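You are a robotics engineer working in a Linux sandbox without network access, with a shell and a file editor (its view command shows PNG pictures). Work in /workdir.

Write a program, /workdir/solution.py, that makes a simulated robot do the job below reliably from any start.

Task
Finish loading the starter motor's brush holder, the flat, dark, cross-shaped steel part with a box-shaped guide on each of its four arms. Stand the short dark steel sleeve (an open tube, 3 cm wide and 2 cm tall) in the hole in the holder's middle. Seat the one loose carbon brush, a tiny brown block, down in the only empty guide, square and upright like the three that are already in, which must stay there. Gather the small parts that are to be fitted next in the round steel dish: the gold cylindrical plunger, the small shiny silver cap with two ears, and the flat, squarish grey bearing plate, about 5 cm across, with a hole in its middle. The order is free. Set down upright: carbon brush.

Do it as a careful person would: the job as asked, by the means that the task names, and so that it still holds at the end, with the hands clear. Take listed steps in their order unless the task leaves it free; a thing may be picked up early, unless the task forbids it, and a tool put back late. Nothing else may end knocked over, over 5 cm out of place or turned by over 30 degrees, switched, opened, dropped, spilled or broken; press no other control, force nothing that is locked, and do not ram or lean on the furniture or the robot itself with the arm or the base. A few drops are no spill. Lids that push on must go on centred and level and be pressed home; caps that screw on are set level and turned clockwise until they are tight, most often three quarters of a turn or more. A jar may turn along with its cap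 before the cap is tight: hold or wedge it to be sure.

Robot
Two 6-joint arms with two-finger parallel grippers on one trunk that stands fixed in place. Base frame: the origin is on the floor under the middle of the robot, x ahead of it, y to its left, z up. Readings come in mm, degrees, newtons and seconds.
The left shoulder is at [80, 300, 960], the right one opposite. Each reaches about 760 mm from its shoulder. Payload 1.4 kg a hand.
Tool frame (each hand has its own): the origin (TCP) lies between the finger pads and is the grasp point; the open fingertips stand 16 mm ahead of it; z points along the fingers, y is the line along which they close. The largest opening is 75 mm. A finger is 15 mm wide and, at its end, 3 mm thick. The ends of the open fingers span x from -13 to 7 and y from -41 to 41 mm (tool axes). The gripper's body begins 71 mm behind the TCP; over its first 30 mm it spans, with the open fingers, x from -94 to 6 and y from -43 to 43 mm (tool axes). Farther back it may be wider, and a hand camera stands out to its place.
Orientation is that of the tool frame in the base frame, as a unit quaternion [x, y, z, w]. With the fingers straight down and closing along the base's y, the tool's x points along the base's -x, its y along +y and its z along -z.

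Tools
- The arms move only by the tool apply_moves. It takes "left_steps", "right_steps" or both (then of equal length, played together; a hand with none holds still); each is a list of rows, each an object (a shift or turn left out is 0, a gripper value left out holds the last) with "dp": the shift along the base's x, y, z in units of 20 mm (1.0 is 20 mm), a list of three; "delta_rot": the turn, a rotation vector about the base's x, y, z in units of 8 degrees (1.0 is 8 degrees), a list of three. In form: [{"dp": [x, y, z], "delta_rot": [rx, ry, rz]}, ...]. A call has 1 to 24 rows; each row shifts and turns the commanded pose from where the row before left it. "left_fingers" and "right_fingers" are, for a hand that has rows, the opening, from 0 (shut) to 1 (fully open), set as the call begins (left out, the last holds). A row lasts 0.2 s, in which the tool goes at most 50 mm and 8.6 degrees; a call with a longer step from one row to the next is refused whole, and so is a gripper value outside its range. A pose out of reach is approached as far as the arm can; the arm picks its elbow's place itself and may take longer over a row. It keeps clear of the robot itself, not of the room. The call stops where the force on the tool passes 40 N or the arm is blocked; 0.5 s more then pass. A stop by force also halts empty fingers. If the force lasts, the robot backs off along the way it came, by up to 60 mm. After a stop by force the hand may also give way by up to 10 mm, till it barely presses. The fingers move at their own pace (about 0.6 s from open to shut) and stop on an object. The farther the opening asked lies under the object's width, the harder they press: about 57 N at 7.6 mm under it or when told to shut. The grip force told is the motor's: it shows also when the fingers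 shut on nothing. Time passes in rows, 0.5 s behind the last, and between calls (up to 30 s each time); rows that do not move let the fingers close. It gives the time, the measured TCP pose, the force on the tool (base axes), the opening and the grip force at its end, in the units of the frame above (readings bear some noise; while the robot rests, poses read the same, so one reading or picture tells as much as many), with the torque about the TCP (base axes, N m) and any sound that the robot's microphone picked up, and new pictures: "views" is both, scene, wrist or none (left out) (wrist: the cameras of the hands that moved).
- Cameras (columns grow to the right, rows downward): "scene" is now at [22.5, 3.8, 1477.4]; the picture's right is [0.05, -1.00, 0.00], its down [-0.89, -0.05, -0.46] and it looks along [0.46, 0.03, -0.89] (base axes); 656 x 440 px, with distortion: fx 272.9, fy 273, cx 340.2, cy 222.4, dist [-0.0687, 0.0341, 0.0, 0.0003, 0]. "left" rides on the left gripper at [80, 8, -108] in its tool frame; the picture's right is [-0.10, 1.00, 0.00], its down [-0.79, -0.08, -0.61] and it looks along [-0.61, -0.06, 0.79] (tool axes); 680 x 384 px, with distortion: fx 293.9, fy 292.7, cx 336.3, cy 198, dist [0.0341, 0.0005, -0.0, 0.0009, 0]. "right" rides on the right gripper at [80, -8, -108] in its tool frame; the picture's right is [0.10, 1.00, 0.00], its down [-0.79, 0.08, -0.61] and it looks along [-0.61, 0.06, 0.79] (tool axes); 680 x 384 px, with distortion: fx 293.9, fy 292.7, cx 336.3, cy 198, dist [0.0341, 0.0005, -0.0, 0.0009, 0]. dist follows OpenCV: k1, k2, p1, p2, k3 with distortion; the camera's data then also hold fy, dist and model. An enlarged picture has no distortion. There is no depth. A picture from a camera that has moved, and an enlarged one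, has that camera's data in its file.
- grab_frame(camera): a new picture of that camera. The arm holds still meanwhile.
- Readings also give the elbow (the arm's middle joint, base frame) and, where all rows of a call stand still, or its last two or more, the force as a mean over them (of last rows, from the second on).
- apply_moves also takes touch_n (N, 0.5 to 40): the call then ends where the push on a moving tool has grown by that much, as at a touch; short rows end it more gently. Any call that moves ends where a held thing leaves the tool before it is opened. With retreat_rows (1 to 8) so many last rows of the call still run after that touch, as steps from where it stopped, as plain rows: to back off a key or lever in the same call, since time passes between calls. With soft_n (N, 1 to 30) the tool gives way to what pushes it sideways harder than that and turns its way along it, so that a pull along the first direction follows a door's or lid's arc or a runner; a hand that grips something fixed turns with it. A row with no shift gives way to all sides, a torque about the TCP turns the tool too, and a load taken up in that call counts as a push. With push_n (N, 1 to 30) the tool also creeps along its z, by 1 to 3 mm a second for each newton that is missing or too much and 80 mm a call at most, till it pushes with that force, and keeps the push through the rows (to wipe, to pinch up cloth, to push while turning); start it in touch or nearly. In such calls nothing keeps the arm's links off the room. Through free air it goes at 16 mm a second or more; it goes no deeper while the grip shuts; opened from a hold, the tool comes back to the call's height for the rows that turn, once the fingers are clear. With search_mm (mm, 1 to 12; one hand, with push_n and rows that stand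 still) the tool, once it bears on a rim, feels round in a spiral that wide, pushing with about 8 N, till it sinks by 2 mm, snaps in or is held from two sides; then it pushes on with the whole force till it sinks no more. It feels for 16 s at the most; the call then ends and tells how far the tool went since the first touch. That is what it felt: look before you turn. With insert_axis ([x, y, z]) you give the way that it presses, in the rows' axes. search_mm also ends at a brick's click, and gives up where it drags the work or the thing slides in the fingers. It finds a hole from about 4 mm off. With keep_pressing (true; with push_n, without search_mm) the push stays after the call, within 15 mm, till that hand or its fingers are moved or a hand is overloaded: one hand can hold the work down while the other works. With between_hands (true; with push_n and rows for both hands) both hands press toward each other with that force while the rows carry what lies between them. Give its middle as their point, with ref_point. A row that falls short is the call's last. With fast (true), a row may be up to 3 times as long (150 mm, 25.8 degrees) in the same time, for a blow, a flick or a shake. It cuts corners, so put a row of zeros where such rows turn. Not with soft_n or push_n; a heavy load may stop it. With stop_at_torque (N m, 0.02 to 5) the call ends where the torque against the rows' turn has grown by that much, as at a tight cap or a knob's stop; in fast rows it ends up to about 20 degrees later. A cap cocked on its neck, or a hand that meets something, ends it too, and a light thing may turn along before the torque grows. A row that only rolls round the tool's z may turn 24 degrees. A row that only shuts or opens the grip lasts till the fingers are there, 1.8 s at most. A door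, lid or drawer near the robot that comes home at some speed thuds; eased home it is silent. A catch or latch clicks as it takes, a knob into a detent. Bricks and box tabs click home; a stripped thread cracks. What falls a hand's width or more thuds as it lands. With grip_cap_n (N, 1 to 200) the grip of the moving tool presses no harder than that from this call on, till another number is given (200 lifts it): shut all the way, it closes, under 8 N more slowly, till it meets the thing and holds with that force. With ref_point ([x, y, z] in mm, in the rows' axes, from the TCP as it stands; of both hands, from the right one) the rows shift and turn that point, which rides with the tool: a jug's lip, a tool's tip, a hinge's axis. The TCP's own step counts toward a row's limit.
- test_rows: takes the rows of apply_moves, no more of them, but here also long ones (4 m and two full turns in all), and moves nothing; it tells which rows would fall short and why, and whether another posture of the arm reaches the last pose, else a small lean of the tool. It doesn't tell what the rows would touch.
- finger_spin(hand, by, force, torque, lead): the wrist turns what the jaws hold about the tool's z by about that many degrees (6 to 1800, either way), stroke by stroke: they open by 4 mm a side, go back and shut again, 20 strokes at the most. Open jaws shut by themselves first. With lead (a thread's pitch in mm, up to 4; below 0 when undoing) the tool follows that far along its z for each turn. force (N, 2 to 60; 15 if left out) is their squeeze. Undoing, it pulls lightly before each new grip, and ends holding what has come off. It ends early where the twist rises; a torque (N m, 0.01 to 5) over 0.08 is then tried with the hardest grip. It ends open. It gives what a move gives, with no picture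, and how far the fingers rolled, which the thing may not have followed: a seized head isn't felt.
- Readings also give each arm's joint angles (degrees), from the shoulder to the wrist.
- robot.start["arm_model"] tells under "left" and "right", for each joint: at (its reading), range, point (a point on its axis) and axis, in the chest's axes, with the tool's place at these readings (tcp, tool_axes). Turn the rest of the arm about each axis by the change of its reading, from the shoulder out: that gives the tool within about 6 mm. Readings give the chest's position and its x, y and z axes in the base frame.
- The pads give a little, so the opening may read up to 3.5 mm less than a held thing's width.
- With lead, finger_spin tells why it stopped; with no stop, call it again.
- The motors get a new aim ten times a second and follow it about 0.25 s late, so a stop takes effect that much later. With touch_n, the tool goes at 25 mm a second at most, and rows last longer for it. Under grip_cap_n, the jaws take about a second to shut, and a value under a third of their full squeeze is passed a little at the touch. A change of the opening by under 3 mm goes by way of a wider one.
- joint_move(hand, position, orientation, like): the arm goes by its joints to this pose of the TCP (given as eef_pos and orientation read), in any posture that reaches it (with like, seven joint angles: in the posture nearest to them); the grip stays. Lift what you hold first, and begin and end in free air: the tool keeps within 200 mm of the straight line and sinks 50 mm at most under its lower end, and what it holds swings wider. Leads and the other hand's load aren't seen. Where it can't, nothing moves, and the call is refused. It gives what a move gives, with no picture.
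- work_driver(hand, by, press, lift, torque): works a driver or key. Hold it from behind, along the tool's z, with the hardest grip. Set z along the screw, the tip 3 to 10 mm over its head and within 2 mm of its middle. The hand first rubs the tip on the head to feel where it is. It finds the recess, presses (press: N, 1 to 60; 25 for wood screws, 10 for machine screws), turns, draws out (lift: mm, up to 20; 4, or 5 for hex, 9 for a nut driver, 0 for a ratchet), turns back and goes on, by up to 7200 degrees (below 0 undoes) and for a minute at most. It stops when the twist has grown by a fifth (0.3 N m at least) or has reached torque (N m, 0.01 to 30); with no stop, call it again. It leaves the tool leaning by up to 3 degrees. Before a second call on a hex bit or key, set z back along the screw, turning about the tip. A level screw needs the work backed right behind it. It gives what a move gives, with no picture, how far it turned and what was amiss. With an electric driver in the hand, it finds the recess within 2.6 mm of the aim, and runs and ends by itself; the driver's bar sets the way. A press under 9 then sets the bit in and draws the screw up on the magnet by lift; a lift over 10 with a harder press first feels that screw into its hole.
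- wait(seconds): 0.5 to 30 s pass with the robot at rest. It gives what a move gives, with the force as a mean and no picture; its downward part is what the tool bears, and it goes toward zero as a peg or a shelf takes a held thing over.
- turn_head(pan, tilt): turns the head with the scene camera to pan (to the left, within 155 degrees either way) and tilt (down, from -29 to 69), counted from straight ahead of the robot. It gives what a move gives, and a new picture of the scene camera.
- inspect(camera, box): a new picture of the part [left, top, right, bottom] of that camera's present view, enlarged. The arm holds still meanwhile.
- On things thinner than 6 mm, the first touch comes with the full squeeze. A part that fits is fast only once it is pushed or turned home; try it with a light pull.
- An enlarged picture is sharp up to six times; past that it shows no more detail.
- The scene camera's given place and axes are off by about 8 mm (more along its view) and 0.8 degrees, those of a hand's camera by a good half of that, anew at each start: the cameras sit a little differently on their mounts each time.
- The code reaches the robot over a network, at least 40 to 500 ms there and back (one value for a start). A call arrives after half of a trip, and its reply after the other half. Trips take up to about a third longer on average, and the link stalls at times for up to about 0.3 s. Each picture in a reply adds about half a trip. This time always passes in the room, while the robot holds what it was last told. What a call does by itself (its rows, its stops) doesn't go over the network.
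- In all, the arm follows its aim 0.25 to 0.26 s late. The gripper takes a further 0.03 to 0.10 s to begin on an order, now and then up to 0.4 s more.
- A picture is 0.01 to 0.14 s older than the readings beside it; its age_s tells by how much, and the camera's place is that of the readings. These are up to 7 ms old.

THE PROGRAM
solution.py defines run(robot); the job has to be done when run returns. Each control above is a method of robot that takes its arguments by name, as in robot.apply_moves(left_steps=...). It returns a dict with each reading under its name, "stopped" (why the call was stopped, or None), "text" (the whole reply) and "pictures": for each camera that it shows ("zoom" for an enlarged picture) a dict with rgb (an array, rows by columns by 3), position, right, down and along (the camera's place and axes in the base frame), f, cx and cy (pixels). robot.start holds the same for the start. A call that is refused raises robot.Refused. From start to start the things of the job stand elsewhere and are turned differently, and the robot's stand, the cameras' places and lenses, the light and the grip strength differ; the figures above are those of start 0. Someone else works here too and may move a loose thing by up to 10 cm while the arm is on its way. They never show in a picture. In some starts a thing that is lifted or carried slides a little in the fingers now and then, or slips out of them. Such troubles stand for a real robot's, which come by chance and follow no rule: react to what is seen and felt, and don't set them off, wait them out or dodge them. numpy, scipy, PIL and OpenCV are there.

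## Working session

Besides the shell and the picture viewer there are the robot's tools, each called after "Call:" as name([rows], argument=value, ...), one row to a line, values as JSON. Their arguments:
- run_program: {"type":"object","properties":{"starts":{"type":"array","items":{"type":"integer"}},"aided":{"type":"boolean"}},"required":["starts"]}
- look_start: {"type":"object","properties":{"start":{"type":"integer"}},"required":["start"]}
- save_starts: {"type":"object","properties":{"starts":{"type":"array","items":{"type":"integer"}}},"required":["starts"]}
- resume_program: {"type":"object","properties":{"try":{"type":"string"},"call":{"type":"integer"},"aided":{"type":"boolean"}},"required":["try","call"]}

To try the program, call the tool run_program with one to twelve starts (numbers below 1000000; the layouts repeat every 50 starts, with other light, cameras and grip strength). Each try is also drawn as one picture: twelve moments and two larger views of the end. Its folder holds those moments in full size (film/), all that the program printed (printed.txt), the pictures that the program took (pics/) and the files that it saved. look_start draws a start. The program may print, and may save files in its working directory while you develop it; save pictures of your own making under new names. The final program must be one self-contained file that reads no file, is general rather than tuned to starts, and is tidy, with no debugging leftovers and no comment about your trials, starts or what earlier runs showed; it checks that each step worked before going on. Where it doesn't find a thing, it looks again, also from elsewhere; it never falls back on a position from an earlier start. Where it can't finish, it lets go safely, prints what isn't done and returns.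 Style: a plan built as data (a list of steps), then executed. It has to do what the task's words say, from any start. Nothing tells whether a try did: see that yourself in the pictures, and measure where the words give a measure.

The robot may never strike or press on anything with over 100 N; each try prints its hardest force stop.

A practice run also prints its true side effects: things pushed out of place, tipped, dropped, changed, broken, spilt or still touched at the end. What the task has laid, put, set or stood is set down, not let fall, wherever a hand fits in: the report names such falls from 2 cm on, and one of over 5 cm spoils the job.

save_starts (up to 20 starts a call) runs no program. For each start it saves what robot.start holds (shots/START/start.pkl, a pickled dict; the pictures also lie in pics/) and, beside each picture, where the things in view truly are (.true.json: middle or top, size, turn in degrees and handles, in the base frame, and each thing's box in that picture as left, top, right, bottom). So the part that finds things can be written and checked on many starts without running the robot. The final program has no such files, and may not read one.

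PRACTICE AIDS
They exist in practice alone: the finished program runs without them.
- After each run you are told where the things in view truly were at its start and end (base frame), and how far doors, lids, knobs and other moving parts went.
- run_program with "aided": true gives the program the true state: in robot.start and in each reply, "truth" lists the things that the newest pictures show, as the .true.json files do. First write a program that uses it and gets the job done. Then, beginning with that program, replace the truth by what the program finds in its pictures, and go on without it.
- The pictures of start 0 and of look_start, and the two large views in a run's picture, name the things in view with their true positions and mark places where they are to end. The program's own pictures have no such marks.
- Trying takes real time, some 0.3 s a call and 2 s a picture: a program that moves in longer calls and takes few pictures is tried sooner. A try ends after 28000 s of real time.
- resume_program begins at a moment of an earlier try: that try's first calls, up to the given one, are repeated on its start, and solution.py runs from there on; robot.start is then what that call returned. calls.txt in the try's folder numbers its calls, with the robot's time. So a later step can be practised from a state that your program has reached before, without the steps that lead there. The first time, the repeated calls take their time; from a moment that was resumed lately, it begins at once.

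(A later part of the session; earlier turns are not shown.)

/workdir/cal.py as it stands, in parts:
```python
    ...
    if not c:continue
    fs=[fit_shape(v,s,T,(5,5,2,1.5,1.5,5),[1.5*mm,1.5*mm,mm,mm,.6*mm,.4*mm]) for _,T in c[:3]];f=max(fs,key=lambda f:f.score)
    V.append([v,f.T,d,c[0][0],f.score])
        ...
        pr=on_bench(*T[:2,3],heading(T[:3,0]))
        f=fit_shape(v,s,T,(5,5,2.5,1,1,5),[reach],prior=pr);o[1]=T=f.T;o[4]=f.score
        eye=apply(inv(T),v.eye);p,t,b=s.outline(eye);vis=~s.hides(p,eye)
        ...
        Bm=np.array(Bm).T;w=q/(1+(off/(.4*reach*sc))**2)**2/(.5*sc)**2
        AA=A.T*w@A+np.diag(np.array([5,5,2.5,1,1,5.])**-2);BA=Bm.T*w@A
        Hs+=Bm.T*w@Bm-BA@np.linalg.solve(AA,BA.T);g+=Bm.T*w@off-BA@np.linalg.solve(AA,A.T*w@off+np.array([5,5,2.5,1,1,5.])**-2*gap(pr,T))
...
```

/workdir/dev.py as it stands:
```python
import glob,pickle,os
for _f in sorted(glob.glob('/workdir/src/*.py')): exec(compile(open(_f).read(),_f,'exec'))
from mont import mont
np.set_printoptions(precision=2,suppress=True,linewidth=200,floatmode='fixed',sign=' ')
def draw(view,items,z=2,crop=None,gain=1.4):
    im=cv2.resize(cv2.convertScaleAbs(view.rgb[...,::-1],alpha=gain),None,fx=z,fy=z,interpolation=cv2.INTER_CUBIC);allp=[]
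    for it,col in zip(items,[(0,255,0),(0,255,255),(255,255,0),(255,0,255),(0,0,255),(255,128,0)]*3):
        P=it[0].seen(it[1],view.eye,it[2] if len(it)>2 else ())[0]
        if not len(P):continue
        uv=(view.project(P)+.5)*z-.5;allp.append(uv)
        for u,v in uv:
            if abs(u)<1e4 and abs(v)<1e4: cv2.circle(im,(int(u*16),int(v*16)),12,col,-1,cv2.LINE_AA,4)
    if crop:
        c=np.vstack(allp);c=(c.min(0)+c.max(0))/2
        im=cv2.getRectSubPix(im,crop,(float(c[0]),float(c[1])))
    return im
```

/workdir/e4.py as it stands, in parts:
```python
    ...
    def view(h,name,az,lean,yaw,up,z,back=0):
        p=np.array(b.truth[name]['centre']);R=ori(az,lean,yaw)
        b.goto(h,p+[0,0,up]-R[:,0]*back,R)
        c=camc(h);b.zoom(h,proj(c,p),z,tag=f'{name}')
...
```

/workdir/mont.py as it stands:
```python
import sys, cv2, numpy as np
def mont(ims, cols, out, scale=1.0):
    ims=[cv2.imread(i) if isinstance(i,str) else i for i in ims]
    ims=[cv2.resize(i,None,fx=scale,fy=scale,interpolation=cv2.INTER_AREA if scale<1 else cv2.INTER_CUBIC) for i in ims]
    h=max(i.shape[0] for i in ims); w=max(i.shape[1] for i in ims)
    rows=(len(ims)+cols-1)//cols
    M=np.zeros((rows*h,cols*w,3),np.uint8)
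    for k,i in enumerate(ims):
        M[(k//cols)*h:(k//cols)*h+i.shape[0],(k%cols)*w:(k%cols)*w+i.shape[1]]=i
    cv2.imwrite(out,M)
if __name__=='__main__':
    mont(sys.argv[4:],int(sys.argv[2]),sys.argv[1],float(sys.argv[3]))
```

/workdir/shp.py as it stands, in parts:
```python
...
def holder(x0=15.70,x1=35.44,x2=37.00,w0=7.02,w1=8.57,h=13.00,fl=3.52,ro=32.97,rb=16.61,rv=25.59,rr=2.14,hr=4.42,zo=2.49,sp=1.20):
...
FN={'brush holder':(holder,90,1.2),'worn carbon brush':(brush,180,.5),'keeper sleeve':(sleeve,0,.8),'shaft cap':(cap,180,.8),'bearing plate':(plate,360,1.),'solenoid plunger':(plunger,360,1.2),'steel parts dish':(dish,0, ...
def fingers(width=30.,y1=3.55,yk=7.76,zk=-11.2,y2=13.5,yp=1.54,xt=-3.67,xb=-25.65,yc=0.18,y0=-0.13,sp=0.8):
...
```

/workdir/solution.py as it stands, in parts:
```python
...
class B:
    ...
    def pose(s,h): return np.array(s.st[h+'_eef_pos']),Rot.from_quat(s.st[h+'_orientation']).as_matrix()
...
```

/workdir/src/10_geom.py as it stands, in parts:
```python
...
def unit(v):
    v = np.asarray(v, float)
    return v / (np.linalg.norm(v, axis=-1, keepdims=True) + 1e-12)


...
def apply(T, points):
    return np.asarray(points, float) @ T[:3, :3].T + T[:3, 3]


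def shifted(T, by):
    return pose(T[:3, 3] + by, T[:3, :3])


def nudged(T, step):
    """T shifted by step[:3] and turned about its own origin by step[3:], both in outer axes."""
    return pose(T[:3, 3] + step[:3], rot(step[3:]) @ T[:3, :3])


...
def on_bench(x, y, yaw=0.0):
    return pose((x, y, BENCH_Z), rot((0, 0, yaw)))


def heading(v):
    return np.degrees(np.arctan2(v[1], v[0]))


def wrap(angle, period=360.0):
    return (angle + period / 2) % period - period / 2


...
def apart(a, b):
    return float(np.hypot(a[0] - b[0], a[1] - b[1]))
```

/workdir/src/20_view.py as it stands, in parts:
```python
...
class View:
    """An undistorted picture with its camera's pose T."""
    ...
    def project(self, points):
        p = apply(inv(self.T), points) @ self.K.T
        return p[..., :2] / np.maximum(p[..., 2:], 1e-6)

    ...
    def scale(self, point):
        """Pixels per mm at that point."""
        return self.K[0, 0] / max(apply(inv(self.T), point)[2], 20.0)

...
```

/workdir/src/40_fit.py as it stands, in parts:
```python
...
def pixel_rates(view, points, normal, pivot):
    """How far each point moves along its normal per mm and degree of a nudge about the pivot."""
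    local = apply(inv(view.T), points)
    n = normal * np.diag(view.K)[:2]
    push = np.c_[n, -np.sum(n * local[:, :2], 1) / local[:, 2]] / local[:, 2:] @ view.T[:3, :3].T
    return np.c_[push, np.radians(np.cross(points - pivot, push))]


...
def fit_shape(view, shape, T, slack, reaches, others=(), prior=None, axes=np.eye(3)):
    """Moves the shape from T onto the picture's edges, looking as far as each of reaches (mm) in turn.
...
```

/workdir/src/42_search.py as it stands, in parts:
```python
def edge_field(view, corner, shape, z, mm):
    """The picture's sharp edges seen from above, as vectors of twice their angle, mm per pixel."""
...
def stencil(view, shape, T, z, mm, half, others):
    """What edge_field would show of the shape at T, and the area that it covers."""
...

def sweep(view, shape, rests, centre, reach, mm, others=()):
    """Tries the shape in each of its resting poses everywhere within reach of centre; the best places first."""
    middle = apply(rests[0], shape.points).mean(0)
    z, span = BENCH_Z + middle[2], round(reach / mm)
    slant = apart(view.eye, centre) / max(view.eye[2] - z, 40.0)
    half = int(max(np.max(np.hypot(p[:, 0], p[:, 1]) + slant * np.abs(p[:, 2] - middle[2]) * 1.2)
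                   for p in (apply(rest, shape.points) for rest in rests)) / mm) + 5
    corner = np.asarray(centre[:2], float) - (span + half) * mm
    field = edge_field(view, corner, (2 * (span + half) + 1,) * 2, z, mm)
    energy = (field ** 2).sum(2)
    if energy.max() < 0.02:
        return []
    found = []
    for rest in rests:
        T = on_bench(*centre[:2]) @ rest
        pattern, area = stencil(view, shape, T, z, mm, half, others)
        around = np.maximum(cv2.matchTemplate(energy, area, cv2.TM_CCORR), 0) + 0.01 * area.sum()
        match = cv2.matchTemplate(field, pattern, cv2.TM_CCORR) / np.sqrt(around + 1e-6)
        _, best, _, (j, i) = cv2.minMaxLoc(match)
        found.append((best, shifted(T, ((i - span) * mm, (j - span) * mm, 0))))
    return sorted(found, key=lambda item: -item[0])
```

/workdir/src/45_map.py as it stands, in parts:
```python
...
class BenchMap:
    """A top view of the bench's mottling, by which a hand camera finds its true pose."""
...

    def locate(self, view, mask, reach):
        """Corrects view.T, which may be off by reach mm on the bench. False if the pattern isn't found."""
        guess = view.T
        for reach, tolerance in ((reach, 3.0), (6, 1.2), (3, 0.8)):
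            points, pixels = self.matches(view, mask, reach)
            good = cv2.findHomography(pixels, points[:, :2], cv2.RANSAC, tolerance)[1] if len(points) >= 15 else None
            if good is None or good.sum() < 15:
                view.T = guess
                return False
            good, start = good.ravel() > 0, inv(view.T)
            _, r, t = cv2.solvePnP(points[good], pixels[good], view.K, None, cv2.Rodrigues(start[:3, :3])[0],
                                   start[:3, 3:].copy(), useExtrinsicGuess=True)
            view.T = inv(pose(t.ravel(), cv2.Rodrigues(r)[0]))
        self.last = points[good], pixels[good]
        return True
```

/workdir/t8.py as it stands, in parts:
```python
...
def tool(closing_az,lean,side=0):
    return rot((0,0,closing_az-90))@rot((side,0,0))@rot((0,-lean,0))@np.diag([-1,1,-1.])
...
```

```bash
cd /workdir && cat > t7.py <<'E'
from dev import *
exec(open('shp.py').read())
DS=pickle.load(open('ds.pkl','rb'))
sel=[d for d in DS if d['run']=='006_start0' and d['tag']=='fw']
for d in sel: print(d['width'],{k:(np.round(v,3).tolist() if k!='rgb' and not isinstance(v,str) else 0) for k,v in d['pic'].items() if k not in('rgb',) and v is not None},gap(inv(d['tool'])@View(d['pic']).told,np.eye(4)))
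ims=[]
for d in sel[-2:]:
    v=View(d['pic']);v.T=inv(d['tool'])@v.told;s=fingers(d['width'])
    f=fit_shape(v,s,pose((-7.5,-3,4)),(6,6,6,.01,.01,.01),[2,1.5,1,.7,.5,.4,.4]);print(f.p,f.score);ims.append(draw(v,[(s,f.T)],1.3))
mont(ims,2,'v/m1.png')
E
python3 t7.py; grep -n "fw" runs/006_start0/solution.py
```

```text
0.0 {'position': [286.3, -206.0, 1003.2], 'right': [-0.091, 0.995, -0.037], 'down': [0.532, 0.08, 0.843], 'along': [0.842, 0.057, -0.536], 'f': 1174.9, 'cx': 341.3, 'cy': 256.4, 'age_s': 0.05} [  79.33   -7.77 -107.75  -30.56  -27.71   81.08]
11.9 {'position': [287.0, -206.1, 1003.3], 'right': [-0.09, 0.995, -0.037], 'down': [0.532, 0.08, 0.843], 'along': [0.842, 0.056, -0.536], 'f': 1174.9, 'cx': 337.4, 'cy': 256.4, 'age_s': 0.031} [  79.43   -8.26 -108.00  -30.57  -27.68   81.03]
29.9 {'position': [287.1, -206.1, 1003.3], 'right': [-0.09, 0.995, -0.037], 'down': [0.532, 0.08, 0.843], 'along': [0.842, 0.056, -0.536], 'f': 1174.9, 'cx': 337.4, 'cy': 256.4, 'age_s': 0.042} [  79.46   -8.26 -107.91  -30.58  -27.69   81.04]
74.8 {'position': [287.2, -206.1, 1003.4], 'right': [-0.09, 0.995, -0.037], 'down': [0.531, 0.079, 0.844], 'along': [0.842, 0.056, -0.536], 'f': 1175.9, 'cx': 673.8, 'cy': 284.5, 'age_s': 0.023} [  79.46   -8.26 -107.91  -30.59  -27.71   81.04]
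74.8 {'position': [287.2, -206.1, 1003.4], 'right': [-0.09, 0.995, -0.037], 'down': [0.531, 0.079, 0.844], 'along': [0.842, 0.056, -0.536], 'f': 1174.9, 'cx': 13.3, 'cy': 232.4, 'age_s': 0.037} [  79.46   -8.26 -107.91  -30.59  -27.71   81.05]
[-9.26 -3.59  6.99] 0.7607053568457199
[-8.01 -2.60  4.83] 0.800756228916807
92:        if w<1:b.zoom(h,proj(c,p+R[:,2]*8),4,'fw')
94:            for s in(-1,1):b.zoom(h,proj(c,p+R[:,2]*8+s*40*R[:,1]),4,'fw')
```

```bash
cd /workdir && sed -i 's/def fingers(.*/def fingers(width=30.,y1=3.27,yk=7.75,zk=-10.77,y2=13.55,yp=1.36,xt=-4.04,xb=-26.46,yc=0.22,y0=-0.10,sp=0.8):/' shp.py && cat > src/50_chain.py <<'E'


# ---------------------------------------------------------------- an arm's geometry

class Chain:
    """An arm's six joints, and an estimate of how its true pose differs from the motors' readings."""
    JOINTS = [0, 1, 3, 4, 5, 6]
    LEAST_ELBOW = 41.0      # a straighter arm follows its commands badly

    def __init__(self, start, side):
        model = start["arm_model"][side]
        chest = pose(start["chest position"], np.array(start["chest axes"]).T)
        self.at, self.limits, points, axes = (np.array(model[key], float)[self.JOINTS]
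                                              for key in ("at", "range", "point", "axis"))
        self.limits[2, 0] = self.LEAST_ELBOW
        self.points, self.axes = apply(chest, points), unit(axes @ chest[:3, :3].T)
        self.tool = chest @ pose(model["tcp"], Rotation.from_matrix(np.array(model["tool_axes"]).T).as_matrix())
        # The errors: six joint offsets, a shift of the base and a turn of the hand about the TCP.
        self.error = np.zeros(12)
        self.doubt = np.diag(np.array([1.5, 1.5, 2, 2.5, 2.5, 2.5, 6, 6, 2, 0.6, 0.6, 0.6]) ** 2)
        self.last_fixed = None

    def forward(self, q):
        """The tool's pose at the joint angles q, and its nudge per degree of each joint."""
        T, points, axes = np.eye(4), np.zeros((6, 3)), np.zeros((6, 3))
        for k in range(6):
            points[k], axes[k] = apply(T, self.points[k]), T[:3, :3] @ self.axes[k]
            R = cv2.Rodrigues(self.axes[k] * np.radians(q[k] - self.at[k]))[0]
            T = T @ pose(self.points[k] - R @ self.points[k], R)
        T = T @ self.tool
        return T, np.vstack([np.radians(np.cross(axes, T[:3, 3] - points)).T, axes.T])

    def inverse(self, T, q=None):
        """Joint angles for the pose, whatever their limits; None if it is out of reach."""
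        if q is None:
            turn = heading(T[:3, 3] - self.points[0])
            q = [turn, 45, 75, 50, 90, wrap(turn + 90 - heading(T[:3, 1]))]
        q = np.array(q, float)
        for _ in range(25):
            now, rates = self.forward(q)
            miss = gap(T, now)
            if np.abs(miss).max() < 0.005:
                return np.r_[q[:5], wrap(q[5])]
            step = np.linalg.solve(rates.T @ rates + 1e-4 * np.eye(6), rates.T @ miss)
            q += step * min(1, 20 / np.abs(step).max())
            q[2] = max(q[2], 15)
        return None

    def true_pose(self, q):
        return shifted(self.forward(q + self.error[:6])[0], self.error[6:9]) @ pose(R=rot(self.error[9:]))

    def solve(self, T, near=None):
        """The readings at which the tool truly stands at T; None if it is out of reach."""
        q = self.inverse(shifted(T, -self.error[6:9]) @ pose(R=rot(-self.error[9:])), near)
        return None if q is None else q - self.error[:6]

    def room(self, q):
        """Degrees to the nearest joint limit."""
        return -90.0 if q is None else float(np.minimum(q - self.limits[:, 0], self.limits[:, 1] - q).min())

    def spread(self, q):
        """The true pose's nudge per unit of each error, and the errors' covariance on coming to q."""
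        T, rates = self.forward(q + self.error[:6])
        moved = 0.0 if self.last_fixed is None else np.linalg.norm((q - self.last_fixed)[:5]) / 30
        drift = np.r_[np.full(6, 0.1), np.full(3, 0.4), np.full(3, 0.06)] ** 2 * (0.3 + moved)
        return np.c_[rates, np.eye(6, 3), np.vstack([np.zeros((3, 3)), T[:3, :3]])], self.doubt + np.diag(drift)

    def covariance(self, q):
        rates, doubt = self.spread(q)
        return rates @ doubt @ rates.T

    def learn(self, q, T, information):
        """Takes in that the tool truly stood at T, with that inverse covariance, at the readings q."""
        before = self.error.copy()
        for _ in range(3):
            rates, doubt = self.spread(q)
            gain = doubt @ rates.T @ np.linalg.solve(information @ rates @ doubt @ rates.T + np.eye(6), information)
            self.error = before + gain @ (gap(T, self.true_pose(q)) + rates @ (self.error - before))
        self.doubt, self.last_fixed = doubt - gain @ rates @ doubt, q
E
python3 - <<'E'
s=open('/workdir/src/45_map.py').read()
s=s[:s.index('    def locate')]+'''    def locate(self, view, mask, pivot, covariance):
        """How to nudge the view about the pivot onto the pattern, and the information (inverse covariance) in that.

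        covariance tells how far off the view may be. None if the pattern isn't found."""
        start, step, prior = view.T, np.zeros(6), np.linalg.inv(covariance)
        lever = np.sqrt(np.trace(covariance[:3, :3])) + 3 * np.sqrt(np.trace(covariance[3:, 3:]))
        for reach in (int(np.clip(2 * lever, 7, 36)), 4):
            points, pixels = self.matches(view, mask, reach)
            if len(points) < 15:
                break
            points, pixels = np.repeat(points, 2, 0), pixels.ravel()
            normals = np.tile(np.eye(2), (len(points) // 2, 1))
            tolerance = np.array([0.45 * view.scale(p) for p in points]) + 0.15
            for attempt in range(4):
                rates = -pixel_rates(view, points, normals, pivot + step[:3]) / tolerance[:, None]
                miss = (pixels - view.project(points[::2]).ravel()) / tolerance + rates @ step
                if attempt == 0 and reach > 4:
                    step = consensus(rates, miss, prior)
                weight = np.repeat((1 + ((miss - rates @ step) ** 2).reshape(-1, 2).sum(1) / 2) ** -2, 2)
                information = rates.T * weight @ rates / 3
                evidence = rates.T * weight @ miss / 3
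                step = np.linalg.solve(information + prior, evidence)
                view.T = nudged(pose(pivot), step) @ pose(-pivot) @ start
        view.T = start
        if len(points) < 30 or weight.sum() < max(30, 0.2 * len(weight)) or step @ prior @ step > 40:
            return None
        self.stats = weight.sum() / 2, len(weight) / 2, step @ prior @ step
        return np.linalg.solve(information + 1e-6 * prior, evidence), information


def consensus(rates, miss, prior):
    """The step that explains most of the matches (pairs of rows), from those that a few of them suggest."""
    rng = np.random.default_rng(0)
    best, most = np.zeros(6), 0.0
    for _ in range(150):
        rows = (2 * rng.integers(len(miss) // 2, size=(3, 1)) + [0, 1]).ravel()
        for _ in range(2):
            step = np.linalg.solve(rates[rows].T @ rates[rows] + prior, rates[rows].T @ miss[rows])
            agree = ((miss - rates @ step) ** 2).reshape(-1, 2).sum(1) < 9
            rows = np.repeat(agree, 2)
        merit = agree.sum() - 0.3 * step @ prior @ step
        if merit > most:
            best, most = step, merit
    return best
'''
open('/workdir/src/45_map.py','w').write(s)
s=open('/workdir/src/42_search.py').read()
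a=s.index('def sweep')
s=s[:a]+'''def sweep(view, shape, rests, centre, reach, mm, others=(), count=3):
    """Tries the shape in each of its resting poses everywhere within reach of centre.

    Gives the count best matches and their poses, at places or in poses well apart."""
    middle = apply(rests[0], shape.points).mean(0)
    z, span = BENCH_Z + middle[2], round(reach / mm)
    slant = apart(view.eye, centre) / max(view.eye[2] - z, 40.0)
    half = int(max(np.max(np.hypot(p[:, 0], p[:, 1]) + slant * np.abs(p[:, 2] - middle[2]) * 1.2)
                   for p in (apply(rest, shape.points) for rest in rests)) / mm) + 5
    corner = np.asarray(centre[:2], float) - (span + half) * mm
    field = edge_field(view, corner, (2 * (span + half) + 1,) * 2, z, mm)
    energy = (field ** 2).sum(2)
    if energy.max() < 0.02:
        return []
    poses, matches = [on_bench(*centre[:2]) @ rest for rest in rests], []
    for T in poses:
        pattern, area = stencil(view, shape, T, z, mm, half, others)
        around = np.maximum(cv2.matchTemplate(energy, area, cv2.TM_CCORR), 0) + 0.01 * area.sum()
        matches.append(cv2.matchTemplate(field, pattern, cv2.TM_CCORR) / np.sqrt(around + 1e-6))
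    matches, found = np.array(matches), []
    for _ in range(count):
        k, i, j = np.unravel_index(matches.argmax(), matches.shape)
        found.append((matches[k, i, j], shifted(poses[k], ((i - span) * mm, (j - span) * mm, 0))))
        alike = [np.linalg.norm(gap(rest, rests[k])[3:]) < 25 for rest in rests]
        matches[alike, max(i - 4, 0):i + 5, max(j - 4, 0):j + 5] = -1
    return found
'''
open('/workdir/src/42_search.py','w').write(s)
E
cat > mkds.py <<'E'
from dev import *
import sys
exec(open('shp.py').read())
def mount_of(mount,vs):
    (v,w),(v2,w2)=vs
    for x in(v,v2):x.T=mount
    s=fingers(w);ray=unit(np.array([7,0,10])-v.eye);a1=unit(np.cross(ray,[0,1,0]));a2=np.cross(ray,a1);AX=np.array([a1,a2,ray]).T
    f=max([fit_shape(v,s,pose(a*a1+b*a2),(6,6,.5,.01,.01,.01),[2.5,1.5,1,.7,.5],prior=np.eye(4),axes=AX) for a in range(-12,13,3) for b in range(-12,13,3)],key=lambda f:f.score)
    ray=unit(f.p+[7,0,10]-v.eye);s=fingers(w2)
    f=max([fit_shape(v2,s,pose(f.p+c*ray),(1,1,6,.01,.01,.01),[1.5,1,.7,.5],axes=AX) for c in range(-21,22,3)],key=lambda f:f.score)
    return shifted(mount,-f.p)
def headcal(V,tr):
    t=tr['brush holder'];s=holder();v=min(V,key=lambda v:np.abs((v.project(t['centre'])-np.array(v.size)/2)/v.size).max())
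    c=sweep(v,s,[pose(R=rot((0,0,-90+a))) for a in(-3,0,3)],t['centre'],30,1.2)
    f=fit_shape(v,s,c[0][1],(5,5,.01,.01,.01,5),[2,1.5,1,1,.7])
    g=fit_shape(v,s,f.T,(20,20,15,1,1,5),[1.5,1,1,1,.7,.7,.7,.7])
    E=on_bench(*t['centre'][:2],-90)@inv(g.T)
    for v in V:v.T=E@v.told
DS=[];OBS=[]
for d in ['006_start0','007_start5','007_start18','007_start28']:
    L=pickle.load(open(f'runs/{d}/log.pkl','rb'));S=L[0][1]
    Lm=L if d[:3]!='006' else pickle.load(open('runs/003_start0/log.pkl','rb'))
    truth={}
    for t,r in L[::-1]:
        for x in r.get('truth') or []:truth[x['name']]=x
    V=[View(r['pictures']['zoom']) for t,r in Lm if t=='zs'];headcal(V,truth);M=BenchMap(V)
    C={h:Chain(S,h) for h in('left','right')};tp=lambda st,h:pose(st[h+'_eef_pos'],Rotation.from_quat(st[h+'_orientation']).as_matrix())
    M0={h:inv(tp(S,h))@View(S['pictures'][h]).told for h in C};MT=dict(M0)
    st={};fw={h:[] for h in C}
    for tag,r in L:
        st.update(r)
        if tag=='frame':h=list(r['pictures'])[0]
        if tag=='fw' and st[h+'_gripper_width']>15:fw[h].append((View(r['pictures']['zoom']),st[h+'_gripper_width']))
    for h in C:
        if d[:3]=='007':MT[h]=mount_of(M0[h],fw[h])
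    if d[:3]=='006':MT['right']=shifted(M0['right'],[7.3,2.8,-3.6])
    for n,(tag,r) in enumerate(L):
        st.update(r)
        if tag=='frame':
            h=list(r['pictures'])[0]
            if h=='scene':continue
            c=C[h];v=View(r['pictures'][h]);q=c.inverse(v.told@inv(M0[h]),np.array(st[h+'_joint angles'])[c.JOINTS]);T=c.true_pose(q);v.T=T@MT[h]
            mask=np.zeros(v.size[::-1],np.uint8);mask[5:175,8:-8]=1
            for x in truth.values():
                if 'size' in x and 'centre' in x and x['name'] in FN:
                    rr=max(x['size'][:2])/2+4;a=np.radians(np.arange(0,360,20));P=np.vstack([np.c_[x['centre'][0]+rr*np.cos(a),x['centre'][1]+rr*np.sin(a),z+0*a] for z in x['foot_top_z']])
                    P=P[apply(inv(v.T),P)[:,2]>10]
                    if len(P)>2:cv2.fillConvexPoly(mask,cv2.convexHull(np.clip(v.project(P),-5e3,5e3).astype(np.int32)),0)
            t=time.time();o=M.locate(v,mask,T[:3,3],c.covariance(q));ok=o is not None
            if ok:
                c.learn(q,nudged(T,o[0]),o[1]);OBS.append((d,h,q,nudged(T,o[0]),o[1]))
            if d[4:] in sys.argv[1:] or not ok:print(d[4:],n,h[0],L[n+1][0][-6:],*( (gap(c.true_pose(q),T),np.round(M.stats),np.sqrt(np.diag(np.linalg.inv(o[1])))[2:5]) if ok else ('FAIL',)),round(time.time()-t,1))
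        elif 'zoom' in (r.get('pictures') or {}) and tag not in('zs','fs'):
            v=View(r['pictures']['zoom']);q=c.inverse(v.told@inv(M0[h]),q);tool=c.true_pose(q)
            DS.append(dict(run=d,tag=tag,pic=r['pictures']['zoom'],E=tool@MT[h]@inv(v.told),ok=ok,hand=h,tool=tool,truth=truth.get(tag),width=st[h+'_gripper_width'],q=q))
    for h in C:print(d,h,C[h].error)
pickle.dump(DS,open('ds2.pkl','wb'));pickle.dump(OBS,open('obs.pkl','wb'))
E
python3 mkds.py start18
```

```text
start0 51 r  brush FAIL 0.4
start0 87 l lunger FAIL 0.1
006_start0 left [  0.68  -0.55   0.50  -2.69   1.31   3.69 -12.83   3.47   4.84  -0.03   0.29   0.11]
006_start0 right [ -0.67   0.09   0.31  -2.70  -1.35   0.13 -11.43  -0.20   4.24  -0.26   0.25  -0.08]
start5 14 l side FAIL 0.8
start5 18 l side FAIL 0.8
start5 55 r  brush FAIL 0.5
007_start5 left [ 0.07  1.09 -0.75  2.68  1.89  0.47  8.24 -2.45  0.90 -0.69  0.02  0.03]
007_start5 right [-0.38 -0.04  0.34 -0.80 -0.86 -0.51 -2.02  0.90  2.64 -0.08 -0.31 -0.05]
start18 14 l side FAIL 0.6
start18 18 l side FAIL 0.6
start18 23 r fw [ 0.09  1.25  5.34 -0.20 -3.41  4.48] [ 168.00  251.00    6.00] [ 0.17  0.09  0.23] 0.6
start18 26 r fw [ 0.21 -0.47 -0.04  0.00 -0.04 -0.04] [ 171.00  254.00    1.00] [ 0.17  0.09  0.23] 0.4
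start18 29 r fw [-0.10  0.17 -0.06  0.01 -0.00  0.03] [ 174.00  253.00    0.00] [ 0.17  0.09  0.23] 0.4
start18 33 l fw [ 0.67  0.76  2.80 -0.82 -1.55  1.68] [ 184.00  218.00    1.00] [ 0.40  0.12  0.23] 0.6
start18 36 l fw [-0.20 -0.05  0.25 -0.04 -0.03 -0.03] [ 183.00  216.00    0.00] [ 0.40  0.12  0.23] 0.4
start18 39 l fw [-0.06  0.09 -0.01  0.01  0.01  0.00] [ 183.00  214.00    0.00] [ 0.42  0.12  0.23] 0.4
start18 42 r holder [ 0.03 -3.34 -4.41 -0.44  0.39 -0.22] [  80.00  141.00    7.00] [ 0.21  0.13  0.25] 0.3
start18 45 r holder [-0.03 -0.25  0.13 -0.04  0.25 -0.05] [ 21.00  83.00   1.00] [ 2.20  0.77  0.57] 0.2
start18 48 r holder [-0.86  0.38 -0.56  0.24 -0.29  0.43] [  79.00  122.00    5.00] [ 0.42  0.41  0.24] 0.3
start18 52 r  brush [ 0.47  0.75  1.67 -0.04 -0.23 -0.03] [  73.00  147.00    3.00] [ 0.23  0.16  0.27] 0.3
start18 55 r  brush [-0.48 -0.90 -0.00 -0.01 -0.03 -0.09] [  55.00  127.00    1.00] [ 0.75  0.33  0.27] 0.4
start18 58 r  brush [-0.68  0.10  0.24 -0.07  0.36  0.17] [  43.00  123.00    4.00] [ 0.49  0.46  0.26] 0.3
start18 62 r sleeve [ 1.45  1.67 -1.97  0.13  0.08 -0.08] [ 46.00  96.00   7.00] [ 0.35  0.34  0.38] 0.2
start18 65 r sleeve [-1.33 -0.71  0.64  0.05 -0.06  0.05] [ 139.00  230.00    3.00] [ 0.23  0.12  0.08] 0.4
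start18 69 r ft cap [-1.18  0.05 -0.81  0.33  0.26 -0.07] [  99.00  244.00    4.00] [ 0.26  0.12  0.23] 0.4
start18 72 r ft cap [-0.08 -0.25 -0.25 -0.05  0.13 -0.04] [  44.00  116.00    0.00] [ 1.09  0.41  0.48] 0.3
start18 78 l  plate [ 0.30 -3.14 -2.01 -0.22  0.23 -0.10] [ 173.00  223.00    4.00] [ 0.23  0.10  0.23] 0.4
start18 81 l  plate [-3.67  0.44 -0.06 -0.52 -0.03 -0.41] [ 162.00  200.00    8.00] [ 0.53  0.20  0.12] 0.4
start18 84 l  plate [ 0.93 -1.62  0.88 -0.18 -0.18 -0.01] [ 145.00  196.00    4.00] [ 0.45  0.22  0.12] 0.3
start18 88 l lunger [ 3.15  3.24  1.56  0.31 -0.36  0.15] [ 127.00  155.00   14.00] [ 0.77  0.23  0.20] 0.3
start18 91 l lunger FAIL 0.1
start18 95 l s dish [ 0.20  0.98 -3.21  0.26  0.34 -0.01] [ 17.00  68.00   3.00] [ 2.15  0.21  0.94] 0.4
007_start18 left [-0.28 -0.35  0.87 -1.56 -0.39  0.76 -3.53  2.19  2.63 -0.19 -0.05 -0.65]
007_start18 right [ -0.31  -0.17   0.33  -2.43  -0.54  -4.32 -12.19   2.97   3.52   0.02  -0.64  -0.28]
start28 14 l side FAIL 0.6
start28 18 l side FAIL 0.6
start28 55 r  brush FAIL 0.5
start28 69 r ft cap FAIL 0.2
start28 95 l s dish FAIL 0.4
007_start28 left [ -0.92  -0.43   0.32  -2.78  -2.71   2.96 -12.17   7.05   3.49  -0.04   0.14   0.39]
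007_start28 right [-0.57  0.42  0.47  2.93 -2.02 -4.82 12.86 -0.16  0.24  0.56 -0.24 -0.32]
```

```bash
cd /workdir && cat > t10.py <<'E'
from dev import *
OBS=pickle.load(open('obs.pkl','rb'));np.set_printoptions(precision=1)
for d,h in(('007_start18','right'),('007_start18','left'),('007_start28','right')):
    c=Chain(pickle.load(open(f'runs/{d}/log.pkl','rb'))[0][1],h)
    for o in OBS:
        if o[:2]==(d,h):
            q,T,I=o[2:];sd=np.sqrt(np.diag(np.linalg.inv(I)))
            if sd[:3].max()>1.3:continue
            F,Jm=c.forward(q);g=gap(T,F);A=rot((0,0,-q[0]));q2=c.inverse(T,q)
            print(d[-2:],h[0],q.round(),'plane',A@g[:3],A@g[3:],'dq',q2-q)
E
python3 t10.py
```

```text
18 r [   8.0   19.0  101.0   51.0   91.0    8.0] plane [ 0.1  1.2  5.3] [-0.7 -3.4  4.5] dq [ 0.7 -3.3  3.2 -3.4 -0.1 -3.9]
18 r [   8.0   19.0  101.0   51.0   91.0    8.0] plane [ 0.4  0.7  5.3] [-0.7 -3.4  4.4] dq [ 0.6 -3.3  3.1 -3.4 -0.1 -3.9]
18 r [   8.0   19.0  101.0   51.0   91.0    8.0] plane [ 0.2  0.9  5.2] [-0.7 -3.4  4.5] dq [ 0.6 -3.3  3.2 -3.4 -0.1 -3.9]
18 r [  24.0   44.0   73.0   40.0  100.0   22.0] plane [-0.9  2.3  6.4] [-1.8 -2.3  4.0] dq [ 0.7 -3.1  4.6 -4.5  0.3 -3.8]
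18 r [ 18.0  42.0  78.0  41.0  90.0  68.0] plane [-3.7  3.7  5.3] [-2.3 -3.1  4.2] dq [ 0.9 -3.2  4.7 -4.6  1.0 -3.9]
18 r [  5.0  36.0  89.0  30.0  92.0   4.0] plane [-1.1 -0.2  7.9] [-1.9 -3.1  4.2] dq [ 0.4 -3.3  4.4 -4.4  0.0 -4.2]
18 r [ 17.0  31.0 105.0  11.0 100.0 -35.0] plane [-0.2  2.0 10.8] [-2.1 -2.2  4.0] dq [ 0.5 -2.9  3.5 -3.6 -0.2 -4.1]
18 r [   7.0   32.0  100.0   24.0   93.0   76.0] plane [-5.1  2.3  8.1] [-2.7 -2.3  4.0] dq [ 0.8 -2.9  3.2 -2.8  1.0 -4.1]
18 r [ 38.0  33.0  89.0  38.0  93.0   8.0] plane [ 2.9  4.9  4.9] [-1.5 -2.9  4.3] dq [ 1.0 -2.2  3.0 -3.9  0.2 -3.6]
18 r [  39.0   21.0  115.0    5.0   96.0    8.0] plane [ 0.3  5.4  9.0] [-3.0 -2.6  3.6] dq [ 1.4 -2.3  2.6 -3.3  0.8 -3.7]
18 r [16.0 54.0 56.0 35.0 88.0 -3.0] plane [-2.3  1.3  7.9] [-2.1 -3.2  3.8] dq [ 0.3 -4.3  7.4 -6.1 -0.3 -4.1]
18 r [ 12.0  52.0  66.0  29.0  86.0  53.0] plane [-5.9  1.5  7.4] [-2.3 -2.6  3.4] dq [ 0.4 -3.5  5.3 -4.2  0.2 -3.8]
18 l [   8.0   18.0  101.0   52.0   91.0    8.0] plane [ 0.7  0.7  2.8] [-1.0 -1.5  1.7] dq [-0.5 -1.6  1.4 -1.5 -0.4  1.3]
18 l [   8.0   18.0  101.0   52.0   91.0    8.0] plane [ 0.4  0.7  3.2] [-1.1 -1.5  1.6] dq [-0.5 -1.7  1.5 -1.5 -0.5  1.2]
18 l [   8.0   18.0  101.0   52.0   91.0    8.0] plane [ 0.5  0.7  3.1] [-1.1 -1.4  1.6] dq [-0.5 -1.6  1.4 -1.4 -0.4  1.2]
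18 l [-6.0 42.0 71.0 51.0 89.0 -6.0] plane [ 0.7 -0.4  2.8] [-0.7 -1.6  1.5] dq [-0.3 -1.4  1.9 -1.9 -0.6  1.4]
18 l [-16.0  28.0 108.0  16.0  82.0  65.0] plane [-2.3  1.4  4.4] [-0.6 -1.4  1.2] dq [-0.7 -1.2  1.6 -1.4 -0.9  1.1]
18 l [  1.0  25.0 112.0  14.0  90.0 -79.0] plane [-2.9 -0.2  3.5] [-1.6 -1.3  1.2] dq [-0.3 -1.5  1.8 -1.6 -1.0  1.6]
18 l [ 18.0  29.0  91.0  40.0  87.0 -10.0] plane [-0.1  1.0  3.8] [-1.3 -0.7  1.6] dq [-0.3 -1.6  1.7 -1.6 -0.1  1.4]
28 r [   8.0   18.0  102.0   51.0   91.0    8.0] plane [-1.5 -3.4 -1.4] [ 0.8  3.1  4.5] dq [-0.7  2.6 -3.1  3.6 -1.5 -5.0]
28 r [   8.0   18.0  102.0   51.0   91.0    8.0] plane [-1.6 -3.2 -1.3] [ 0.9  3.1  4.6] dq [-0.7  2.5 -3.0  3.5 -1.6 -5.1]
28 r [   8.0   18.0  102.0   50.0   91.0    8.0] plane [-1.4 -3.1 -1.1] [ 0.9  3.2  4.6] dq [-0.7  2.6 -3.2  3.7 -1.6 -5.1]
28 r [  24.0   45.0   72.0   40.0  100.0   22.0] plane [-3.9 -9.8 -6.1] [-0.4  4.3  4.4] dq [-1.2  3.3 -5.1  5.3 -1.7 -5.5]
28 r [ 18.0  42.0  79.0  40.0  90.0  67.0] plane [-5.8 -5.0 -6.3] [-0.2  3.9  4.7] dq [-0.8  3.5 -5.4  6.0 -1.4 -5.4]
28 r [   7.0   13.0  124.0   19.0   93.0    6.0] plane [-1.7 -2.6 -4.6] [-0.5  3.3  4.6] dq [-0.5  2.4 -2.7  3.3 -1.5 -5.0]
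28 r [ -1.0   9.0 133.0  13.0  90.0  69.0] plane [-4.3  0.6 -5.6] [-0.4  3.6  4.9] dq [-0.5  2.8 -3.3  4.3 -1.7 -5.1]
28 r [ 32.0  34.0  88.0  39.0  91.0   2.0] plane [ -4.7 -10.8  -5.2] [-0.2  3.0  4.7] dq [-1.5  2.0 -2.4  3.4 -1.7 -5.9]
28 r [  32.0   22.0  114.0    5.0   92.0    2.0] plane [ -3.7 -11.3 -10.5] [-2.0  3.5  4.2] dq [-1.6  2.2 -2.1  3.3 -2.0 -5.9]
28 r [ 18.0  60.0  51.0  36.0  90.0  58.0] plane [ -5.3  -5.7 -11.8] [-1.9  4.2  4.3] dq [ -0.6   5.7 -10.4   8.9  -0.9  -5.2]
```

```bash
cd /workdir && cat > t10.py <<'E'
from dev import *
OBS=pickle.load(open('obs.pkl','rb'));np.set_printoptions(precision=2)
G={}
for d,h,q,T,I in OBS:G.setdefault((d,h),[]).append((q,T,I))
CH={k:Chain(pickle.load(open(f'shots/{k[0].split("start")[1]}/start.pkl','rb')),k[1]) for k in G}
def regs(c,q):
    F,Jm=c.forward(q);R=F[:3,:3];Z=np.zeros((3,3));p=F[:3,3]-[500,0,800];A=rot((0,0,q[0]))
    Rt=np.vstack([np.radians(np.cross(np.eye(3),p)).T,np.eye(3)])
    reach=np.linalg.norm(Jm[2,1:4][:,None],axis=1)*np.sign(Jm[2,1:4])/5
    return dict(dq=(Jm,2.5),shift=(np.eye(6,3),6),mrot=(np.vstack([Z,R]),.6),tshift=(np.vstack([R,Z]),2),pshift=(np.vstack([A,Z]),8),
      pure=(np.vstack([Z,Jm[3:,[0,3,4]]]),3),wrot=(Rt,.4),scale=(np.r_[p,0,0,0][:,None],.007),flex=(Jm[:,1:4]*reach,.5),bigm=(np.vstack([Z,R]),3),brot=(np.vstack([Z,np.eye(3)]),3),prot=(np.vstack([Z,A]),3))
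for names in('dq shift mrot','dq shift mrot tshift','dq shift mrot pure','dq shift mrot pshift','dq shift mrot wrot scale','dq shift mrot pure wrot scale','dq shift mrot pure tshift','dq shift mrot pure flex','dq shift mrot pure tshift wrot scale','dq shift mrot tshift wrot scale flex','dq shift mrot pure tshift wrot scale flex','dq shift mrot brot','dq shift mrot prot','dq shift bigm'):
    res=[];X=[]
    for k,obs in G.items():
        c=CH[k];A=[];y=[];W=[]
        for q,T,I in obs:
            r=regs(c,q);A.append(np.hstack([r[n][0]*r[n][1] for n in names.split()]));y.append(gap(T,c.forward(q)[0]));W.append(np.linalg.inv(np.linalg.inv(I)+np.diag([.5,.5,.5,.1,.1,.1])**2))
        for i in range(len(obs)):
            if np.sqrt(np.diag(np.linalg.inv(obs[i][2])))[:3].max()>1:continue
            o=[j for j in range(len(obs)) if np.abs(obs[j][0]-obs[i][0]).max()>3]
            if len(o)<5:continue
            x=np.linalg.solve(sum(A[j].T@W[j]@A[j] for j in o)+np.eye(A[0].shape[1]),sum(A[j].T@W[j]@y[j] for j in o));res.append(y[i]-A[i]@x)
        X.append(x)
    print(f'{names:45s}',np.sqrt(np.mean(np.square(res),0)),len(res))
    if names=='dq shift mrot pure tshift wrot scale flex':print(np.array(X).round(1))
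E
python3 t10.py
```

```text
dq shift mrot                                 [ 0.95  1.14  0.87  0.21  0.36  0.15] 66
dq shift mrot tshift                          [ 0.90  1.09  0.79  0.19  0.34  0.14] 66
dq shift mrot pure                            [ 1.05  1.08  0.96  0.24  0.31  0.13] 66
dq shift mrot pshift                          [ 0.98  1.15  0.94  0.21  0.31  0.14] 66
dq shift mrot wrot scale                      [ 0.89  1.05  0.76  0.20  0.28  0.16] 66
dq shift mrot pure wrot scale                 [ 1.01  1.07  0.84  0.23  0.28  0.14] 66
dq shift mrot pure tshift                     [ 0.86  0.94  1.05  0.23  0.33  0.12] 66
dq shift mrot pure flex                       [ 0.66  1.15  0.93  0.22  0.19  0.11] 66
dq shift mrot pure tshift wrot scale          [ 0.91  0.94  0.77  0.22  0.30  0.14] 66
dq shift mrot tshift wrot scale flex          [ 0.67  0.85  0.69  0.17  0.19  0.12] 66
dq shift mrot pure tshift wrot scale flex     [ 0.71  0.87  0.74  0.19  0.21  0.13] 66
[[-0.20 -0.20  0.00 -1.10 -0.70  0.10 -1.60 -0.30  0.70 -0.10  0.20  0.10  0.20  0.10  0.10 -0.20 -0.20 -0.80 -0.40 -1.00 -0.40 -0.30 -1.00  0.20 -1.10]
 [ 0.40 -0.50  0.30 -1.50  0.50  1.10 -1.80  0.60  0.80  0.20  0.30 -0.10 -0.20  0.10 -0.10  0.40 -0.60 -1.00 -0.20  0.30  0.30  0.70 -0.90 -0.60 -0.40]
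 [-0.10 -0.20  0.10 -0.50 -0.30 -0.30 -0.40 -0.10  0.60  0.00 -0.20 -0.10 -0.00  0.10  0.00 -0.10  0.20  0.00 -0.10 -0.80 -0.10 -0.60 -0.60 -0.50 -0.60]
 [ 0.10  0.00 -0.10  1.00  0.50  0.10  1.90 -0.10  0.30 -1.40 -0.10 -0.00 -0.20 -0.10  0.10 -0.20  0.00  0.00  0.40 -0.20 -0.60  0.10 -0.60 -0.50 -0.30]
 [-0.00 -0.20 -0.00 -1.20 -0.20 -1.80 -1.80 -0.10  1.00  0.10 -0.90 -0.40 -0.00  0.00  0.00 -0.00 -0.00  0.30 -0.70 -0.20 -0.60 -0.50 -0.60 -0.60 -0.60]
 [-0.10 -0.50  0.50 -0.40 -0.20  0.50  0.10  0.30  0.90 -0.30 -0.20 -0.20  0.00 -0.30 -0.00 -0.80  0.20 -0.30 -0.30 -0.90 -0.20 -0.80 -1.10  0.20 -0.20]
 [-0.30 -0.50  0.40  1.00 -0.60 -1.70  2.20  0.00  0.40  0.80 -0.20 -0.40  0.10  0.00 -0.20 -0.10 -0.10  0.70 -0.40 -0.40  0.70 -1.00 -1.10 -0.60 -0.30]
 [-0.20 -0.40  0.60 -1.70 -1.00  0.90 -1.40  1.50  1.10 -0.20  0.10 -0.10 -0.30  0.00 -0.20  0.30 -0.50 -0.40  0.80 -0.00 -0.30  0.40 -0.60 -0.40 -0.30]]
dq shift mrot brot                            [ 0.98  1.03  0.80  0.23  0.27  0.16] 66
dq shift mrot prot                            [ 0.98  1.03  0.87  0.24  0.27  0.15] 66
dq shift bigm                                 [ 1.02  1.13  0.89  0.21  0.36  0.15] 66
```

```bash
cd /workdir && sed -i 's/np.array(\[1.5, 1.5, 2, 2.5, 2.5, 2.5, 6, 6, 2, 0.6, 0.6, 0.6\])/np.array([0.8, 1, 1, 2.5, 2, 3.5, 11, 7, 4, 0.6, 0.6, 0.6])/' src/50_chain.py && python3 mkds.py > /dev/null && mv ds2.pkl ds.pkl
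sed -i 's/(5,5,2.5,1,1,5)/(5,5,.7,.4,.4,5)/g; s/\[5,5,2.5,1,1,5.\]/[5,5,.7,.4,.4,5.]/g; s/(5,5,2,1.5,1.5,5)/(5,5,.7,.4,.4,5)/; s/t\[.centre.\],24,mm/t["centre"],10,mm/' cal.py
python3 cal.py "worn carbon brush" none -v; python3 cal.py "keeper sleeve" z0 -v; python3 cal.py "brush holder" h,x2; python3 cal.py "shaft cap" none;  python3 cal.py "bearing plate" none; python3 cal.py "solenoid plunger" x1 -v; python3 mont.py v/m1.png 1 1 v/c_brush.png v/c_sleeve.png v/c_plunger.png
```

```text
a=5.41, b=5.54, h=7.22, sp=0.60
scores [ 0.68  0.78  0.69  0.70  0.71  0.76  0.76] z [ 0.09 -0.13  0.00  0.02  0.29 -0.25 -0.03]
start0 ncc 0.74 score 0.68 [ 0.70 -0.73  0.09] [ 0.06  0.00  0.67]
start0 ncc 0.78 score 0.78 [ 1.17 -0.54 -0.13] [ 0.07 -0.04  2.29]
start0 ncc 0.73 score 0.69 [ 1.33 -1.07  0.00] [ 0.03 -0.00  3.13]
start5 ncc 0.74 score 0.70 [-0.32  0.30  0.02] [-0.06 -0.01 -0.55]
start5 ncc 0.74 score 0.71 [ 0.65  0.38  0.29] [ 0.06 -0.04  0.88]
start28 ncc 0.68 score 0.76 [ 0.07  0.08 -0.25] [ 0.08  0.07  1.95]
start28 ncc 0.82 score 0.76 [ 0.07 -0.38 -0.03] [ 0.00  0.01  1.16]
r=15.49, ri=12.47, h=17.10, z0=0.00, sp=1.20
scores [ 0.75  0.73  0.65  0.65  0.65  0.69  0.72] z [-0.20 -0.19 -0.04  0.06  0.06  0.12  0.32]
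start0 ncc 0.86 score 0.75 [ 1.64  0.68 -0.20] [ 0.11  0.09  3.02]
start5 ncc 0.86 score 0.73 [ 1.11  0.70 -0.19] [ 0.05  0.08 -5.98]
start5 ncc 0.80 score 0.65 [ 1.44  0.90 -0.04] [ 0.03  0.04 -0.01]
start18 ncc 0.82 score 0.65 [ 0.88  0.89  0.06] [-0.00  0.13  3.01]
start18 ncc 0.78 score 0.65 [ 1.10  0.92  0.06] [ 0.01 -0.00 -6.01]
start28 ncc 0.85 score 0.69 [ 0.26  0.57  0.12] [ 0.12 -0.05 -2.99]
start28 ncc 0.83 score 0.72 [ 0.59  0.86  0.32] [ 0.06 -0.01 -5.98]
x0=15.71, x1=35.43, x2=37.00, w0=7.01, w1=8.57, h=13.00, fl=3.51, ro=32.97, rb=16.77, rv=25.59, rr=2.15, hr=4.42, zo=2.48, sp=1.20
scores [ 0.79  0.80  0.82  0.77  0.78  0.72  0.75  0.78  0.74  0.70  0.75  0.68  0.81  0.80  0.78] z [-0.14 -0.09 -0.10 -0.43 -0.46 -0.53 -0.36 -0.39  0.12  0.01 -0.09 -0.20 -0.11  0.52  0.05]
e=17.25, rh=1.76, re=4.41, rm=12.79, t=2.68, r0=10.76, r1=10.77, z1=12.63, r2=9.29, h=14.19, sp=1.00
scores [ 0.72  0.72  0.70  0.71  0.66  0.67  0.59  0.70] z [-0.28 -0.35 -0.36 -0.26  0.29  0.29  0.49  0.32]
a=24.31, b=21.34, t=3.64, rc=5.80, c1=13.37, c2=14.19, bx=1.48, by=2.49, r0=15.78, r1=13.42, z1=6.29, r2=8.92, r3=7.10, z3=4.89, r4=6.19, h1x=-19.23, h1y=13.45, h2x=-17.47, h2y=-14.44, h3x=15.45, h3y=-15.47, rh=1.58, t0=-24.39, t1=-22.52, ta=-4.16, tb=14.95, h=9.81, sp=1.30
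scores [ 0.80  0.72  0.78  0.82  0.77  0.75  0.78  0.70  0.66  0.70  0.65  0.68  0.79] z [ 0.36 -0.16  0.28  0.13  0.09  0.48 -0.16 -0.56 -0.71 -0.95  0.48  0.09  0.64]
x0=39.77, x1=3.12, x2=-2.71, x3=-11.91, x4=-16.67, x5=-31.99, rg=9.57, rc=10.00, rn=4.79, rd=7.76, w=4.13, t=0.84, sp=1.30
scores [ 0.60  0.62  0.63  0.63  0.54  0.61] z [-0.05 -0.27 -0.05 -0.01  0.12  0.17]
start0 ncc 0.82 score 0.60 [-3.96  1.27 -0.05] [ 0.01 -0.03 -0.67]
start5 ncc 0.83 score 0.62 [ 1.46  4.64 -0.27] [ 0.09 -0.02 -0.14]
start5 ncc 0.80 score 0.63 [ 0.83  4.78 -0.05] [-0.02  0.00  0.06]
start18 ncc 0.85 score 0.63 [ 0.11  4.75 -0.01] [-0.10 -0.01  0.21]
start28 ncc 0.78 score 0.54 [-0.35 -3.06  0.12] [ 0.08 -0.01 -0.35]
start28 ncc 0.72 score 0.61 [-1.12 -3.06  0.17] [ 0.11 -0.02 -0.47]
```

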